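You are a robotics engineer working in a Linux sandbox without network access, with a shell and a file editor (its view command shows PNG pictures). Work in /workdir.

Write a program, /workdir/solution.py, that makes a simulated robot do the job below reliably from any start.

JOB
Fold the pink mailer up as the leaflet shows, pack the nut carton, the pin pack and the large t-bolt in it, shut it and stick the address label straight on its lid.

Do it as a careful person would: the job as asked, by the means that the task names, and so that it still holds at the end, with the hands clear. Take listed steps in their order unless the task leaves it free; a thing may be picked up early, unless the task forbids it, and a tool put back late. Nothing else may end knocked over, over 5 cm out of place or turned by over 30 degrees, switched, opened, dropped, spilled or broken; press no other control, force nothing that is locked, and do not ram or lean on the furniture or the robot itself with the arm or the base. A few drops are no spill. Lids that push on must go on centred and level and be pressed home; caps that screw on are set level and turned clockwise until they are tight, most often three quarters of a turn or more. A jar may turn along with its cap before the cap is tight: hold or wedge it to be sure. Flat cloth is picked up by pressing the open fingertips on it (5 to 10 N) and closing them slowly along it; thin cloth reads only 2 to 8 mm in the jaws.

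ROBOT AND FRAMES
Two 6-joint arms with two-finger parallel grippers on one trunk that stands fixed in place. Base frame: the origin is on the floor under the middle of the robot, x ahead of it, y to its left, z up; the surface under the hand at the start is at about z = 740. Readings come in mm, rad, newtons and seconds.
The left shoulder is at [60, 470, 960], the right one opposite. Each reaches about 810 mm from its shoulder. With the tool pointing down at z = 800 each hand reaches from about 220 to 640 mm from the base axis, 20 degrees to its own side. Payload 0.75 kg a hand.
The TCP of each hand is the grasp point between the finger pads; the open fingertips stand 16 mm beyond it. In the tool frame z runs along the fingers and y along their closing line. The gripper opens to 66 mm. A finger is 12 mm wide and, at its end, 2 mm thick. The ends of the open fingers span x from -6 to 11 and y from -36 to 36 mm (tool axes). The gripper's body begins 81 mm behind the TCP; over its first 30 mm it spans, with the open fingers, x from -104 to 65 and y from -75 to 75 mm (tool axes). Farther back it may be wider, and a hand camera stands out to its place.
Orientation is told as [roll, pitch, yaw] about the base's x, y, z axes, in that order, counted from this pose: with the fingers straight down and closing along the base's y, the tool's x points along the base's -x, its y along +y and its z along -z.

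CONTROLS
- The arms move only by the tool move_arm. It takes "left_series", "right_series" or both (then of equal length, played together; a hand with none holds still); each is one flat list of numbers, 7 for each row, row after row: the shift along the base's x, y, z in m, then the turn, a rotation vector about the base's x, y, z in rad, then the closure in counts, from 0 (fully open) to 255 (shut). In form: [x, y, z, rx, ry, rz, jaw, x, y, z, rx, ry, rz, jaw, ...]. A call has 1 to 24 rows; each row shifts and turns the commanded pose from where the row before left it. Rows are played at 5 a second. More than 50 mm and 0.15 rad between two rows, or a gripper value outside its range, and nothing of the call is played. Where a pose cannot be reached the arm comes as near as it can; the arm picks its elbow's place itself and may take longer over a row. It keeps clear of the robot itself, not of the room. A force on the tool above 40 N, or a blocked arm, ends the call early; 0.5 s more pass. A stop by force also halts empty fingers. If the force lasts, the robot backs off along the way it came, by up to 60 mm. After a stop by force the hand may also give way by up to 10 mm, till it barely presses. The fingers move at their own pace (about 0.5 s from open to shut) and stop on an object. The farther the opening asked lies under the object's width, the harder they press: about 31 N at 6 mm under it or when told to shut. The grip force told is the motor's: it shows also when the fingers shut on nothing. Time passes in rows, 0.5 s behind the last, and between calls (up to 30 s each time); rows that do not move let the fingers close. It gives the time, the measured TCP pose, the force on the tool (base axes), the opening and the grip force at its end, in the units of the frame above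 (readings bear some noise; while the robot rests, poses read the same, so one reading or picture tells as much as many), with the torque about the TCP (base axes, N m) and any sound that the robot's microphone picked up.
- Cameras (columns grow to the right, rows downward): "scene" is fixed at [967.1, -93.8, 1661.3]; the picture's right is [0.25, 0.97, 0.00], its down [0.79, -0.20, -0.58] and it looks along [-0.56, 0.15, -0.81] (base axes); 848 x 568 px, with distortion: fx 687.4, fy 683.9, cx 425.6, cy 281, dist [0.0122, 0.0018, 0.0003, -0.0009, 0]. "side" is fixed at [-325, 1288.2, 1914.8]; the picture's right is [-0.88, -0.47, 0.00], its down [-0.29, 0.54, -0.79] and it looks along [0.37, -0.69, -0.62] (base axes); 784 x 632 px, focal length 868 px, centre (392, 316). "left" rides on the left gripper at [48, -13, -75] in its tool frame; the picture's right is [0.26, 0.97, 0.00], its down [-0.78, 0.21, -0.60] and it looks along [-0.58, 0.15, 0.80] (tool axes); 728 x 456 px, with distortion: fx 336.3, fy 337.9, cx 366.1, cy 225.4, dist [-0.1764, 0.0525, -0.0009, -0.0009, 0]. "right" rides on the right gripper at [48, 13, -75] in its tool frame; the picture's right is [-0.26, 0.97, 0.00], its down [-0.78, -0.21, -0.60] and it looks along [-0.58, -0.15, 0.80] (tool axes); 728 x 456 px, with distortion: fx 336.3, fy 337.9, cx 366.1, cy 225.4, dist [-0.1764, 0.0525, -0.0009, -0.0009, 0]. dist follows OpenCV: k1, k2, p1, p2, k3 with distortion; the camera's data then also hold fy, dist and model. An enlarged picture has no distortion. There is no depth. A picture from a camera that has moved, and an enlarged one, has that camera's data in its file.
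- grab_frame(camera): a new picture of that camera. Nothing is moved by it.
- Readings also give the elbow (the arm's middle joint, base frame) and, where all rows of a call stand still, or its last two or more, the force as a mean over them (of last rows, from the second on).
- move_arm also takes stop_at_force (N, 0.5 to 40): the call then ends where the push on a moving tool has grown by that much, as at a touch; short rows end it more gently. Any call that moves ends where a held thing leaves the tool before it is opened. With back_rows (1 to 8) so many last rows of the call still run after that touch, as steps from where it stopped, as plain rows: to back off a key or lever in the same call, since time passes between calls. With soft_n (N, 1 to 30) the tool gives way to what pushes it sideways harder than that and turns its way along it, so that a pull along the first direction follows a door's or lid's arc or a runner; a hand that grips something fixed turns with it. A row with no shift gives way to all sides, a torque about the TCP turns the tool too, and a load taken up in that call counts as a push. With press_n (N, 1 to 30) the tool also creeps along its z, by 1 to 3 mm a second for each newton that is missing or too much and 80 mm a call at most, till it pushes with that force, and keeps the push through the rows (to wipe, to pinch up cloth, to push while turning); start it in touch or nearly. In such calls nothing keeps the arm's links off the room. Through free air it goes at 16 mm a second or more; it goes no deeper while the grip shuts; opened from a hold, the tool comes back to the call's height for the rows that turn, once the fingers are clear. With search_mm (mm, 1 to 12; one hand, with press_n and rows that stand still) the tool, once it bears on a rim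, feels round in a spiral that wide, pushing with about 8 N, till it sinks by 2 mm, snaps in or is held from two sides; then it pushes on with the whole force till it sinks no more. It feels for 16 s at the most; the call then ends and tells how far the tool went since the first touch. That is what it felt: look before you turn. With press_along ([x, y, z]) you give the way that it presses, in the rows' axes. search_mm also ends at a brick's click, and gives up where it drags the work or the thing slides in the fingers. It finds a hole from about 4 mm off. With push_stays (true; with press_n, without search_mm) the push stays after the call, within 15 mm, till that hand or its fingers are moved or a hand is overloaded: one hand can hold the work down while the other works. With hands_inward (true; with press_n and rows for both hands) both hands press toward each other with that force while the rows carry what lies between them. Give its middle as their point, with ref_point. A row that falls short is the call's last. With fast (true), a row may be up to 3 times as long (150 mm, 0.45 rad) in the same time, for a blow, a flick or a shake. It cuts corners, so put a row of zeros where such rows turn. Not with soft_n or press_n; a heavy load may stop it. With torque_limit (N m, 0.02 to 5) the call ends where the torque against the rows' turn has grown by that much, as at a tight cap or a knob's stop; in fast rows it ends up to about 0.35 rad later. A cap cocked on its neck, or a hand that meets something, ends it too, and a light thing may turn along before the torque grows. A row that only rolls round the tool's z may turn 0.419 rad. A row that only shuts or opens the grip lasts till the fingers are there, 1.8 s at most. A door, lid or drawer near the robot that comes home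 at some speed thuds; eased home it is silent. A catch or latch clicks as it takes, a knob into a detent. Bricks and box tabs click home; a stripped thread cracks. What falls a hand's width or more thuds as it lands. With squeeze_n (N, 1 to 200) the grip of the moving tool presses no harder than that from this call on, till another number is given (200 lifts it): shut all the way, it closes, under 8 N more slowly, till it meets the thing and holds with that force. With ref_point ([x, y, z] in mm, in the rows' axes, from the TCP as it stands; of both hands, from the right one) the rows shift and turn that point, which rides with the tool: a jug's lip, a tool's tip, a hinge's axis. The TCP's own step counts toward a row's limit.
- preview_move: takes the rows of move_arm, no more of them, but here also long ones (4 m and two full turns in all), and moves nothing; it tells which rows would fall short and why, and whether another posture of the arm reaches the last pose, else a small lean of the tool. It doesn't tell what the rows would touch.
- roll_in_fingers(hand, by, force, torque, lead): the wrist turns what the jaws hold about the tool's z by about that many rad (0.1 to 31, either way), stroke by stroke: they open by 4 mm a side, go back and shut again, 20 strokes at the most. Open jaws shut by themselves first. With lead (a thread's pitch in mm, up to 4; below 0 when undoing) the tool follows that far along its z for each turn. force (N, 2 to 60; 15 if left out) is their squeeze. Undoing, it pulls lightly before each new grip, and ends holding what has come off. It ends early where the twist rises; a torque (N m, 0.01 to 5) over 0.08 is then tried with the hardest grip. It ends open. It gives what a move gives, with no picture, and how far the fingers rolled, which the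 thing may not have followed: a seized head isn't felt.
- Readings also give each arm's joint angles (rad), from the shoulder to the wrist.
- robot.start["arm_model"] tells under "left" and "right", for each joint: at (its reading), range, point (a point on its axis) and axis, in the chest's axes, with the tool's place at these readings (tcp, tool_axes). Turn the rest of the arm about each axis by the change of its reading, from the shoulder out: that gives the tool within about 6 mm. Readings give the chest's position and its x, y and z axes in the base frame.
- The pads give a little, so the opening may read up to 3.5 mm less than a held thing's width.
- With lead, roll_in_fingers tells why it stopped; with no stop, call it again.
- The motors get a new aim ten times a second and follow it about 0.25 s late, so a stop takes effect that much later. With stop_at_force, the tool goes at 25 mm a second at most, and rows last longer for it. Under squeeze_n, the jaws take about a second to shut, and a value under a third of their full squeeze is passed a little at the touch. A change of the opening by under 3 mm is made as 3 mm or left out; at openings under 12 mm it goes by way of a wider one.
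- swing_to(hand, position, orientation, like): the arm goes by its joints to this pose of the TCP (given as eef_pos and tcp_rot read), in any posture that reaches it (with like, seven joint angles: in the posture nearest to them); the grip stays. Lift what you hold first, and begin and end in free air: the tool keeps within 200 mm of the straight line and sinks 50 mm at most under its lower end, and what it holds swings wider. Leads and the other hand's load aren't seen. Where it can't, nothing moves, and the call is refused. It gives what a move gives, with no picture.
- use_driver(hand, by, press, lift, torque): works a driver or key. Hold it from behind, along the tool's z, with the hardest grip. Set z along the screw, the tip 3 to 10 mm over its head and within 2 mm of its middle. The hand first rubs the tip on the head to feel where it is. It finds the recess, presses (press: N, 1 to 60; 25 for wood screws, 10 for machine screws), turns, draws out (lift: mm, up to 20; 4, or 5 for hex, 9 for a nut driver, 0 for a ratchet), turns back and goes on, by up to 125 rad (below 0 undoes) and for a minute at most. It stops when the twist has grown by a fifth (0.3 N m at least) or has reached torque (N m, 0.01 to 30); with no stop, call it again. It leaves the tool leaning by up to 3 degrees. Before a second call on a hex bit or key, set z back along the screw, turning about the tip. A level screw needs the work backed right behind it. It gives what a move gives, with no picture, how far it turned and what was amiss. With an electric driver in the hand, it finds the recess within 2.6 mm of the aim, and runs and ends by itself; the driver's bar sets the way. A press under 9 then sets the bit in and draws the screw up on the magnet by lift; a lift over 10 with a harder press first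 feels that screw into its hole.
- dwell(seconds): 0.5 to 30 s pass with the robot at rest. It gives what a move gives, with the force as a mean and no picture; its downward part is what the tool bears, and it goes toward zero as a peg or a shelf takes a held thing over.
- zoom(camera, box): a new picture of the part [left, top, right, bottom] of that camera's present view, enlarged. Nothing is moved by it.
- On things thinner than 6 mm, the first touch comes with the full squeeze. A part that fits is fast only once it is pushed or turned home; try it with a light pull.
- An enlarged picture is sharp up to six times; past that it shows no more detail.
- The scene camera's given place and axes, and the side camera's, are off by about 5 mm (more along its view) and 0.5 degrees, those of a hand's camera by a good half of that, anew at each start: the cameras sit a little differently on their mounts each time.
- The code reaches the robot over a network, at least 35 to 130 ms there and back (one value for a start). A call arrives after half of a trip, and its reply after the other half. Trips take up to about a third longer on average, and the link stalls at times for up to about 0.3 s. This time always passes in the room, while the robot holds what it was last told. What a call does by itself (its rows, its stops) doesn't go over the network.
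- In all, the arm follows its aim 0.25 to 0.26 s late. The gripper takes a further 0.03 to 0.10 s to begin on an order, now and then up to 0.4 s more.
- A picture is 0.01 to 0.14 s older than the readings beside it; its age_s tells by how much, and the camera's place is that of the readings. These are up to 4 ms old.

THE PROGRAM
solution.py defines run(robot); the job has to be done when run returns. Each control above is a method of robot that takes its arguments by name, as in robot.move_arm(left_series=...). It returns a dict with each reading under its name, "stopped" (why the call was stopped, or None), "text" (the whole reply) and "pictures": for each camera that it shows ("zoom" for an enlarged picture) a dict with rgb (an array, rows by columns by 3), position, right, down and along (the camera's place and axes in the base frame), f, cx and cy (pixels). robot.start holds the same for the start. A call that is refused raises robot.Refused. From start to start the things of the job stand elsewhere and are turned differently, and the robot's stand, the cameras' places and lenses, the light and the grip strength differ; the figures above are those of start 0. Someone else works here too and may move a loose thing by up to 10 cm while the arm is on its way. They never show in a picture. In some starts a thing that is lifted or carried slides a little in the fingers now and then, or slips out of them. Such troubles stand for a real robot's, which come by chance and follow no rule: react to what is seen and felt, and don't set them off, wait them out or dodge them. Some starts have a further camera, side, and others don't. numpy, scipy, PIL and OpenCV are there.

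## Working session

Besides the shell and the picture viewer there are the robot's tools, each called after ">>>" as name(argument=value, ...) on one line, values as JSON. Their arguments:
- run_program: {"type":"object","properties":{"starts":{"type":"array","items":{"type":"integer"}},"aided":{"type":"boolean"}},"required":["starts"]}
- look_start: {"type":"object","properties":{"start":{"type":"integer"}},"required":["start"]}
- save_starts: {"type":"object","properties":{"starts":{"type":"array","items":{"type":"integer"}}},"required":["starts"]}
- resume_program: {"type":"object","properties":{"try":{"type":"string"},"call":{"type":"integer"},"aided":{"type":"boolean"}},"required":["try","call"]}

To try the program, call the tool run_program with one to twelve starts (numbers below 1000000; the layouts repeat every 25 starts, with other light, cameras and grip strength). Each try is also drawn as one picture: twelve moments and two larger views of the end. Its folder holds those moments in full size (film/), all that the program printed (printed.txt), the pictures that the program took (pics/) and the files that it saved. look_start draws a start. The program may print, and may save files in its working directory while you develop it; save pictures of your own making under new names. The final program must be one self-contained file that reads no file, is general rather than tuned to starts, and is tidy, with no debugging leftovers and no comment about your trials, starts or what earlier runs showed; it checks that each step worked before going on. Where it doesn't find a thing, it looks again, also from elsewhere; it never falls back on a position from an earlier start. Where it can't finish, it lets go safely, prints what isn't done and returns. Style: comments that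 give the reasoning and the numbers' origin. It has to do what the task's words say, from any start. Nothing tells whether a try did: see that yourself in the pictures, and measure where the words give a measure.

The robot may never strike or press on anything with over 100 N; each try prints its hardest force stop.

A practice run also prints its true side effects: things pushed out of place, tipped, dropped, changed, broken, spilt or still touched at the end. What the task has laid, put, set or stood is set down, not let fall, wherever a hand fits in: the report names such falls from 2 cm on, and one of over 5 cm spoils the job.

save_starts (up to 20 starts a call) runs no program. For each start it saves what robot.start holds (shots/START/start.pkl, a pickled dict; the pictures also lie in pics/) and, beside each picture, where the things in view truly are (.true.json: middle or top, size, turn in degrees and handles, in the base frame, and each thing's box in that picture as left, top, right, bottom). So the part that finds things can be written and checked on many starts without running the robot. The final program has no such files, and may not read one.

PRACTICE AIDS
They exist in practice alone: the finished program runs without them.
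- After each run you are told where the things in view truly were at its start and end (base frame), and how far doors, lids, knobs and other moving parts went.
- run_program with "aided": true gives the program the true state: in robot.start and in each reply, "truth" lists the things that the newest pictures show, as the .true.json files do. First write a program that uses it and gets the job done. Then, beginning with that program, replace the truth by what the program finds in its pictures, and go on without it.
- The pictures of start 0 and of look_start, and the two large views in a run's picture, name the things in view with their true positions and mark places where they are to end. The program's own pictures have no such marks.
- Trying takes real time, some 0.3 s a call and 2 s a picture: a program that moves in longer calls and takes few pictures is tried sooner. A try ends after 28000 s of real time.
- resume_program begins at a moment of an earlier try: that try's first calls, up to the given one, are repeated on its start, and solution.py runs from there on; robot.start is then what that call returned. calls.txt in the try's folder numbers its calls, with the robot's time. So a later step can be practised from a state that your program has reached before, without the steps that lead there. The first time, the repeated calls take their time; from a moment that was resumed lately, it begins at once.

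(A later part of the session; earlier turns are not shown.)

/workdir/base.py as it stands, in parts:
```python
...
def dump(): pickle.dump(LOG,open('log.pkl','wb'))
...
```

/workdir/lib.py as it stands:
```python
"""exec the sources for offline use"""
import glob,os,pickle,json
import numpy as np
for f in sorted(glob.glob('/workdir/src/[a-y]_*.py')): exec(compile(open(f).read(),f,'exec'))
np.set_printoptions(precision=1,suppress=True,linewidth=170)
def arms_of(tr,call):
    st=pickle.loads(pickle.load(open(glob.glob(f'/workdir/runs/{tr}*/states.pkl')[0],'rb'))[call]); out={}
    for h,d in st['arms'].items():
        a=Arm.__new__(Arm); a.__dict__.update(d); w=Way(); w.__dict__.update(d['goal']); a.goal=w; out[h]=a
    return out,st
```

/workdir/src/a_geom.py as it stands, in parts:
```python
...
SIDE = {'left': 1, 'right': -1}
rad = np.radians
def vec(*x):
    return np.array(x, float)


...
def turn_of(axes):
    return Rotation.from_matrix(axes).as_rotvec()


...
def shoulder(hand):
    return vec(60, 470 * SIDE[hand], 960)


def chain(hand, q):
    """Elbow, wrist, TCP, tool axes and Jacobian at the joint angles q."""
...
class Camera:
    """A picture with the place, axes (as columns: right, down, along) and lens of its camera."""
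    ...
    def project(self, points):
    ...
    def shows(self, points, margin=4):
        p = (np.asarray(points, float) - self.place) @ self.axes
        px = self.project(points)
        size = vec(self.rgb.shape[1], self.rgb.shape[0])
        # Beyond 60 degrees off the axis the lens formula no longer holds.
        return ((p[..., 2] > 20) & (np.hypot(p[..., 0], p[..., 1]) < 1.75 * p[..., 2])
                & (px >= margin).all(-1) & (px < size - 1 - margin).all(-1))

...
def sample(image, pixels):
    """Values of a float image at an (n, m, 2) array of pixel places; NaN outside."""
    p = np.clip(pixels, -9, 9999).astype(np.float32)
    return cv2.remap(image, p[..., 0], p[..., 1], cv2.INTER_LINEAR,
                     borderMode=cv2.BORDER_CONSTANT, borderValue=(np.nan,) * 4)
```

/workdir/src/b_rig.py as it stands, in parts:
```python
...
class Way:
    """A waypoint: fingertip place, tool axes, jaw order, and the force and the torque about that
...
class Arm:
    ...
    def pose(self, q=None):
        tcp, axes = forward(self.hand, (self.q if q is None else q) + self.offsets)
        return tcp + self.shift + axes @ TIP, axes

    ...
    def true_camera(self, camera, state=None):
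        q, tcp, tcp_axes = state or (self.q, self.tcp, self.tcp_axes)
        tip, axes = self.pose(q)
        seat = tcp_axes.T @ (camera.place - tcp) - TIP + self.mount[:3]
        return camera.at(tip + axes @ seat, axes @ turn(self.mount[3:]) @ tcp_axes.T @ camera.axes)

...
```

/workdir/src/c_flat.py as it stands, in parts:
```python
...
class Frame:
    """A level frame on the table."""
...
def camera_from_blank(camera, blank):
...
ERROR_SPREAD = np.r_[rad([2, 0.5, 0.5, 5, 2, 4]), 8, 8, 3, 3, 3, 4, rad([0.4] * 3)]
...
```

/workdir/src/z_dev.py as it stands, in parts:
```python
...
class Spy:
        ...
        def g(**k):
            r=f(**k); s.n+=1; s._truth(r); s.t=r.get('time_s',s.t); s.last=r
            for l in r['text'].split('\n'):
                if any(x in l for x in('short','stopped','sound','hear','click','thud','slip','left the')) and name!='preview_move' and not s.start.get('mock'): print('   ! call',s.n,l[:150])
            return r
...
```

```bash
cd /workdir
cat > cal1.py <<'E'
from lib import *
ST=[1,3,8,12,13,14,18,19,20,22,23,24]
def load(s): return pickle.load(open(f'runs/050_start{s}/open.pkl','rb'))
def tblank(T):
    """precise true frame from the centres of the panels"""
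    m=T['pink mailer']; x0=vec(*m['centre'][:2],rad(m['yaw']+90)); P=[((0,0),m['centre'][:2])]
    for n,t in T.items():
        for k,v in {'outer wall':(0,114.6),'wall top':(0,145.6),'inner wall':(0,177)}.items():
            if n.endswith(k): P.append(((0,v[1]*(1 if 'left' in n else -1)),t['centre'][:2]))
    a=np.array([(*p[0],0) for p in P]); b=np.array([p[1] for p in P])
    return Frame(*least_squares(lambda x:(Frame(*x)(a)[:,:2]-b).ravel(),x0).x)
if __name__=='__main__':
    out={}
    for s in ST:
        D=load(s); B=tblank(D['truth']); V=[]
        for h,st,pic,ok in D['views']:
            told=Camera(pic); f=camera_from_blank(told,B); c=f[0]
            told=Camera(dict(pic,rgb=pic['rgb'][:,:,:0])); V.append((h,st,told.picture,c.place,c.axes,f[1]))
        out[s]=((*B.origin[:2],B.yaw),V)
    pickle.dump(out,open('cal1.pkl','wb'))
E
time python3 cal1.py
cat > cal2.py <<'E'
from lib import *
D=pickle.load(open('cal1.pkl','rb'))
def resid(h,V,x,extra):
    a=Arm.__new__(Arm); a.hand=h; a.offsets,a.shift,a.mount=np.split(x[:15]*ERROR_SPREAD,[6,9]); out=[];raw=[]
    base=a.offsets.copy()
    for _,st,pic,P,R,W in V:
        a.offsets=base+extra(h,st[0],x[15:])
        c=a.true_camera(Camera(pic),st); d=np.r_[c.place-P,turn_of(c.axes@R.T)]; out.append(W@d)
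        tip=a.pose(st[0])[0]; raw.append(np.r_[d[:3]+np.cross(d[3:],tip-P),np.degrees(d[3:])])
    return np.array(out),np.array(raw)
def fit(h,V,extra=lambda h,q,y:0,n=0):
    f=least_squares(lambda x:np.r_[resid(h,V,x,extra)[0].ravel(),x],np.zeros(15+n),loss='soft_l1',f_scale=2); return f.x,*resid(h,V,f.x,extra)
if __name__=='__main__':
  R={h:[] for h in SIDE}; X=[]
  for s,(B,V) in D.items():
    for h in SIDE:
        x,w,raw=fit(h,[v for v in V if v[0]==h]); R[h].append(raw); X.append(x); print(s,h[0],np.linalg.norm(w,axis=1),np.linalg.norm(raw[:,:3],axis=1))
  np.set_printoptions(precision=2)
  for h in SIDE: print(h,'mean\n',np.mean(R[h],0),'\nstd\n',np.std(R[h],0))
  X=np.array(X)*ERROR_SPREAD; X[:,:6]*=57.3; X[:,12:]*=57.3; print(X.mean(0),'\n',X.std(0))
E
python3 cal2.py
```

```text
1 l [2.3 5.3 3.5 1.  2.9 4.3 2.1] [0.6 2.  1.  0.2 0.7 1.4 0.3]
1 r [2.3 3.5 2.  1.5 4.3 1.3 2.4] [0.7 0.9 0.5 0.2 1.2 0.4 0.1]
3 l [4.1 5.8 4.8 3.1 4.6 2.7 2.8] [0.4 2.2 1.6 0.8 1.5 0.9 0.9]
3 r [1.8 1.9 4.4 2.6 4.4 3.7 2.3] [0.4 0.6 1.9 0.4 1.3 1.2 0.5]
8 l [3.6 2.9 3.2 2.2 1.4 2.5 1.7] [1.2 0.9 0.4 0.4 0.4 0.7 0.3]
8 r [2.6 1.4 2.8 4.2 3.8 1.8 5.3] [0.9 0.4 0.4 0.4 1.1 0.3 0.9]
12 l [2.4 2.2 2.9 2.6 3.6 1.1 3.2] [0.4 0.8 0.9 0.5 1.  0.2 1.1]
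12 r [1.7 4.7 2.8 2.1 5.7 2.6 2.3] [0.5 0.8 1.2 0.4 1.  1.  0.3]
13 l [5.7 2.5 5.8 3.8 6.8 6.1 6. ] [1.3 0.5 0.9 0.1 0.2 1.1 1.2]
13 r [2.7 3.2 7.9 8.2 5.7 4.2 3.8] [0.9 0.4 2.5 1.2 1.5 0.3 0.7]
14 l [2.9 7.6 1.9 2.3 5.3 2.9 1.8] [0.6 3.  0.7 0.3 1.7 0.8 0.4]
14 r [3.1 2.4 2.5 0.7 2.8 1.4 2.4] [0.9 0.4 0.6 0.1 0.7 0.4 0.7]
18 l [2.1 2.4 3.5 3.3 5.7 4.  2.6] [0.5 0.9 0.8 0.7 1.7 1.1 0.6]
18 r [3.1 2.6 2.9 4.8 5.1 4.3 4. ] [0.8 0.3 0.4 0.9 1.3 1.3 0.8]
19 l [2.2 3.9 4.2 2.4 2.8 1.2 1.8] [0.5 1.6 0.2 0.5 0.1 0.3 0.4]
19 r [3.3 3.2 3.9 3.8 3.7 1.6 7. ] [0.8 1.1 1.2 0.8 0.7 0.2 1.7]
20 l [4.1 3.3 2.  5.2 2.  2.4 1.6] [0.9 1.  0.3 0.4 0.6 0.6 0.6]
20 r [2.4 3.3 4.1 1.3 2.2 1.4 2.8] [0.9 1.2 1.4 0.3 0.7 0.4 0.7]
22 l [1.7 2.5 1.5 4.8 4.2 1.5 2.1] [0.7 0.6 0.2 1.6 1.4 0.1 0.5]
22 r [4.6 5.9 5.7 4.1 3.8 4.  4.9] [1.4 1.9 1.4 0.8 1.1 0.4 1.3]
23 l [2.4 3.  4.7 2.  4.1 1.6 2.2] [0.5 0.9 1.4 0.5 0.9 0.2 0.5]
23 r [3.5 4.1 2.8 4.1 6.4 2.7 2.6] [1.3 0.3 0.5 0.6 2.  0.5 0.8]
24 l [2.5 4.5 5.6 3.3 3.4 6.3 3.2] [0.7 1.8 0.5 0.6 0.8 2.1 0.4]
24 r [3.9 5.  5.  4.2 6.1 6.3 2.5] [0.6 1.2 1.6 0.4 1.  1.2 0.6]
left mean
 [[ 0.01 -0.22  0.28  0.07 -0.01  0.08]
 [-0.33 -0.5   0.83  0.05 -0.01  0.03]
 [-0.17 -0.46  0.28 -0.08  0.04 -0.13]
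 [ 0.05 -0.12 -0.17  0.1  -0.03 -0.05]
 [ 0.41  0.39 -0.46 -0.02  0.04  0.09]
 [ 0.02  0.33 -0.36  0.02  0.01  0.01]
 [ 0.02  0.19 -0.1  -0.05 -0.03 -0.02]] 
std
 [[0.49 0.3  0.33 0.08 0.08 0.07]
 [0.38 0.69 0.81 0.06 0.04 0.05]
 [0.39 0.35 0.35 0.06 0.06 0.11]
 [0.21 0.26 0.53 0.08 0.06 0.05]
 [0.47 0.32 0.54 0.06 0.06 0.11]
 [0.25 0.48 0.63 0.08 0.12 0.04]
 [0.39 0.3  0.38 0.04 0.09 0.06]]
right mean
 [[ 0.1  -0.    0.43 -0.01 -0.01 -0.02]
 [ 0.2   0.04  0.09  0.04 -0.01  0.07]
 [-0.16  0.85 -0.4   0.03 -0.06  0.  ]
 [ 0.35  0.22  0.03 -0.05 -0.07  0.1 ]
 [-0.15 -0.47 -0.11  0.05  0.02 -0.08]
 [-0.14  0.1   0.29 -0.06  0.09  0.01]
 [-0.36 -0.23 -0.37  0.1   0.   -0.03]] 
std
 [[0.48 0.49 0.37 0.1  0.12 0.06]
 [0.27 0.64 0.58 0.06 0.11 0.13]
 [0.41 0.72 0.38 0.11 0.11 0.06]
 [0.3  0.19 0.3  0.1  0.07 0.11]
 [0.68 0.46 0.7  0.11 0.08 0.13]
 [0.3  0.37 0.48 0.09 0.09 0.06]
 [0.29 0.27 0.52 0.1  0.09 0.05]]
[ 0.04 -0.02  0.13 -0.34 -0.55  0.07 -2.16  0.35  0.72 -0.18  0.71  0.77  0.04 -0.05 -0.02] 
 [0.72 0.25 0.33 2.41 1.69 2.24 5.96 2.5  1.34 2.06 1.4  2.58 0.19 0.18 0.02]
real	0m6.942s
user	0m6.767s
sys	0m0.655s
```

```bash
cd /workdir; cat > cal3.py <<'E'
from cal2 import *
def grav(h,q):
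    e,w,t,R,J=chain(h,q); root=shoulder(h); spin=J[3:].T; org=np.array([root,root,e,w,w,w])
    pts=[((root+e)/2,.8,2),((e+w)/2,.7,3),(w+R[:,2]*95+R[:,0]*-8,.9,6)]; T=np.zeros(6)
    for p,m,k in pts: T[:k]+=(np.cross(p-org[:k],vec(0,0,-9.8*m))*spin[:k]).sum(1)/1000
    return T
def total(make,n,label):
    c=[];X=[]
    for s,(B,V) in D.items():
        for h in SIDE:
            W=[v for v in V if v[0]==h]; qs=[v[1][0] for v in W]; prev={q.tobytes():p for q,p in zip(qs,[qs[-1]]+qs)}; G={q.tobytes():grav(h,q) for q in qs}
            x,w,raw=fit(h,W,lambda h,q,y:make(q,G[q.tobytes()],np.sign(q-prev[q.tobytes()]),y),n); c.append((w**2).sum()); X.append(x[15:])
    print('%-22s chi2 %.0f'%(label,np.mean(c)),np.round(np.mean(X,0),2),np.round(np.std(X,0),2),flush=True)
np.set_printoptions(precision=2)
print([grav('left',v[1][0]) for v in D[1][1][:7]])
total(lambda q,g,d,y:0,0,'const')
E=np.eye(6)
for j in range(1,6): total(lambda q,g,d,y:E[j]*g[j]*y[0]*.01,1,'flex %d'%j)
for j in range(6): total(lambda q,g,d,y:E[j]*d[j]*y[0]*.005,1,'dir %d'%j)
for j in range(6): total(lambda q,g,d,y:E[j]*(q[j]-[0,0,1.5,0,1.2,0][j])*y[0]*.01,1,'gain %d'%j)
for j in (3,4,5): total(lambda q,g,d,y:E[j]*np.tanh(g[j]/.03)*y[0]*.005,1,'sign g %d'%j)
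E
time python3 cal3.py
```

```text
[array([0.  , 8.83, 3.73, 0.04, 0.13, 0.  ]), array([0.  , 8.33, 3.86, 0.3 , 0.29, 0.01]), array([ 0.  ,  9.57,  3.99, -0.28,  0.3 ,  0.02]), array([ 0.  ,  9.24,  3.77,  0.14,  0.1 , -0.01]), array([ 0.  ,  8.47,  3.94, -0.08,  0.48, -0.  ]), array([ 0.  ,  8.6 ,  3.58, -0.13, -0.03,  0.01]), array([ 0.  ,  6.66,  3.89, -0.21,  0.31,  0.  ])]
const                  chi2 97 [] []
flex 1                 chi2 94 [0.01] [0.05]
flex 2                 chi2 93 [-0.] [0.26]
flex 3                 chi2 90 [0.43] [0.36]
flex 4                 chi2 95 [0.09] [0.34]
flex 5                 chi2 97 [-0.03] [0.21]
dir 0                  chi2 95 [-0.07] [0.1]
dir 1                  chi2 94 [0.] [0.11]
dir 2                  chi2 93 [-0.04] [0.12]
dir 3                  chi2 89 [-0.18] [0.18]
dir 4                  chi2 96 [-0.01] [0.09]
dir 5                  chi2 89 [-0.01] [0.24]
gain 0                 chi2 87 [-0.43] [0.4]
gain 1                 chi2 93 [0.03] [0.27]
gain 2                 chi2 93 [-0.09] [0.2]
gain 3                 chi2 91 [-0.23] [0.18]
gain 4                 chi2 95 [-0.08] [0.12]
gain 5                 chi2 94 [-0.01] [0.11]
sign g 3               chi2 90 [0.17] [0.18]
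sign g 4               chi2 92 [0.12] [0.21]
sign g 5               chi2 95 [-0.09] [0.35]
real	2m42.307s
user	2m42.423s
sys	0m0.016s
```

```bash
cd /workdir; python3 - <<'E'
from cal1 import *
rows=[]
for s in (1,8,13,18,20):
    D=load(s); rows.append(np.hstack([cv2.resize(D[k][0]['rgb'],(330,207),interpolation=cv2.INTER_AREA) for k in(('left',0),('left','z'),('left',1),('right',0),('right','z'),('right',1))]))
cv2.imwrite('v/a.png',np.vstack(rows)[...,::-1])
E
```

```text
(no output)
```

View /workdir/v/a.png

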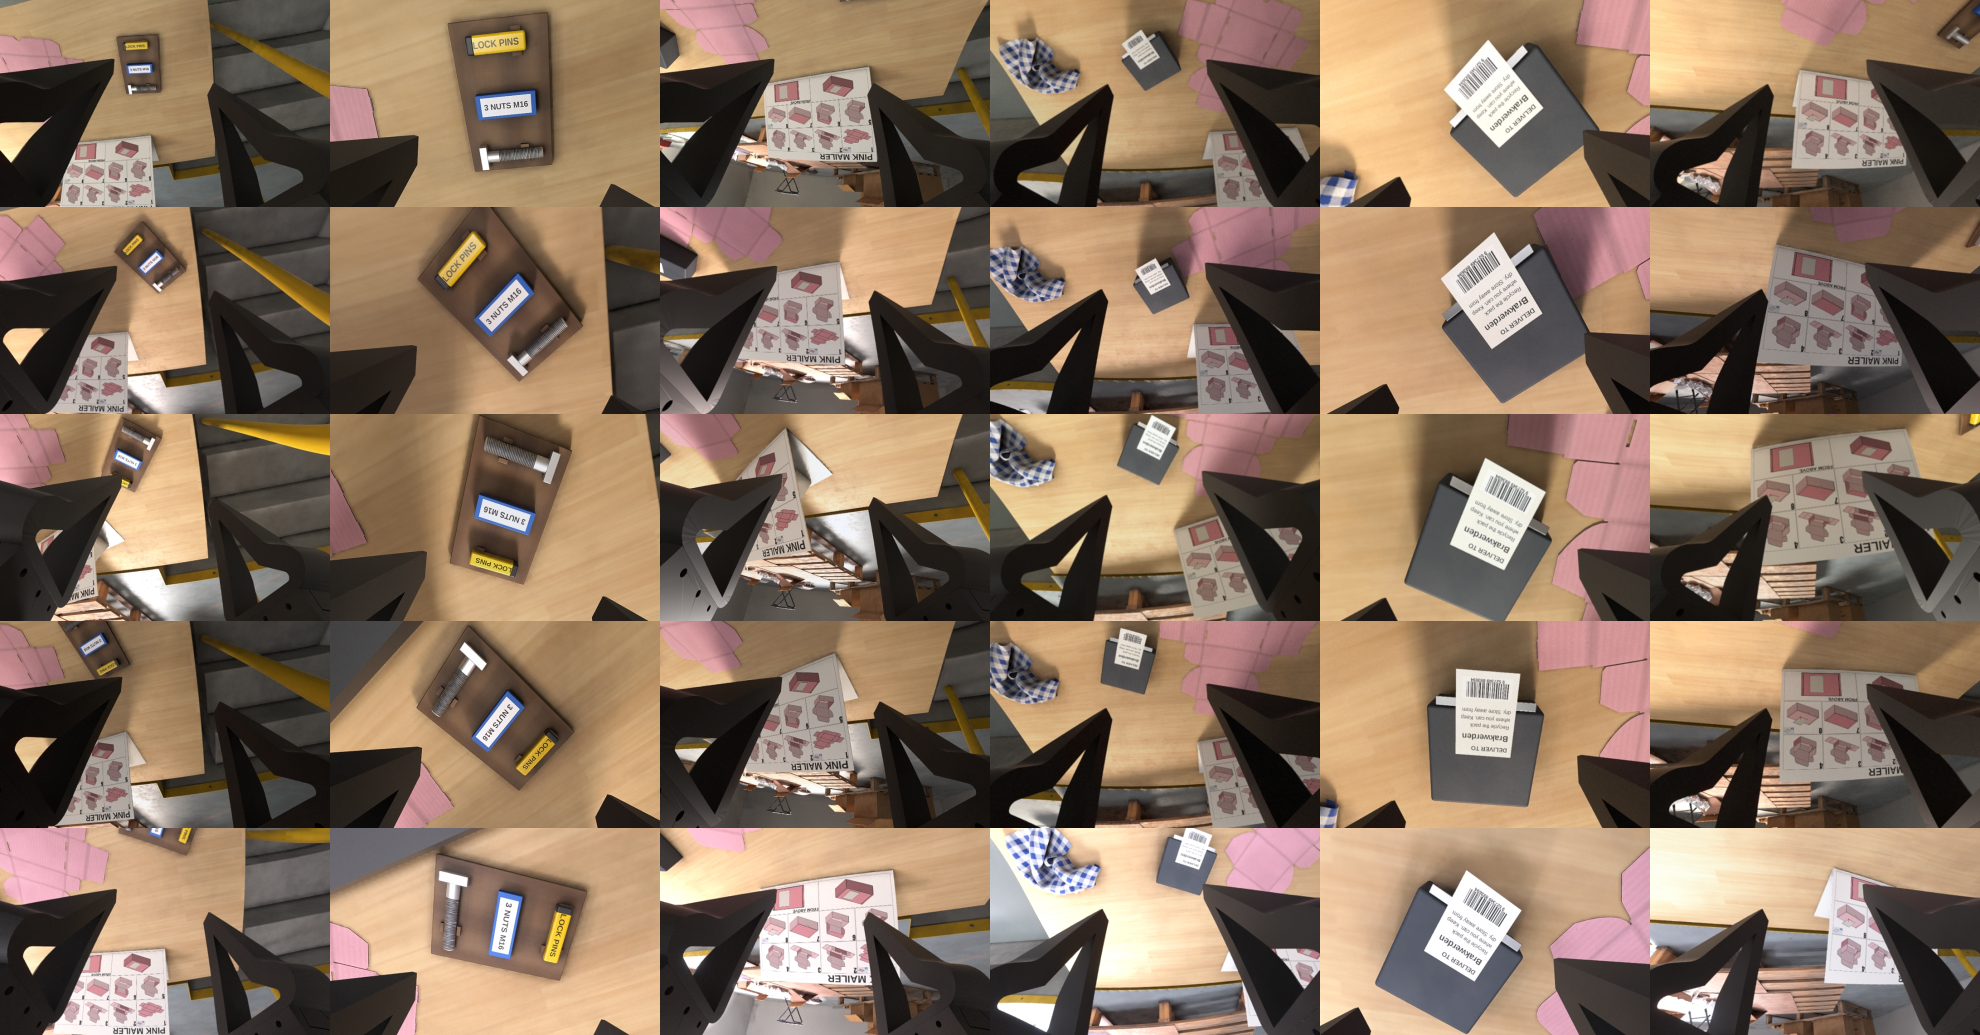

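```bash
cd /workdir; cat > mos.py <<'E'
from cal1 import *
def arms(D):
    out={}
    for h,d in D['arms'].items():
        a=Arm.__new__(Arm); a.__dict__.update(d); w=Way(); w.__dict__.update(d['goal']); a.goal=w; out[h]=a
    return out
def allcams(D):
    A=arms(D); return [A[h].true_camera(Camera(p),st) for h,st,p,ok in D['views']]+[Camera(*D[h,i]) for h in SIDE for i in(0,1)]
if __name__=='__main__':
  ims=[]
  for s in ST:
    D=load(s); X,Y=np.meshgrid(np.arange(900,100,-2.5),np.arange(640,-640,-2.5),indexing='ij'); P=np.stack([X,Y,0*X+740],-1); L=[]
    for c in allcams(D):
        v=sample(c.rgb.astype('f4'),c.project(P)); v[~c.shows(P)|(v.mean(2)<45)]=np.nan; L.append(v)
    import warnings; warnings.simplefilter('ignore')
    im=np.nan_to_num(np.nanmedian(L,0)).astype('u1')[...,::-1].copy()
    for x in range(200,900,100): cv2.line(im,(0,int((900-x)/2.5)),(512,int((900-x)/2.5)),(0,255,0) if x==600 else (90,160,90))
    cv2.line(im,(256,0),(256,320),(90,160,90));cv2.putText(im,str(s),(10,20),0,.7,(0,255,255),2);ims.append(im)
  cv2.imwrite('v/a.png',np.vstack([np.hstack(ims[i:i+3]) for i in range(0,len(ims),3)]))
E
python3 mos.py
```

```text
(no output)
```

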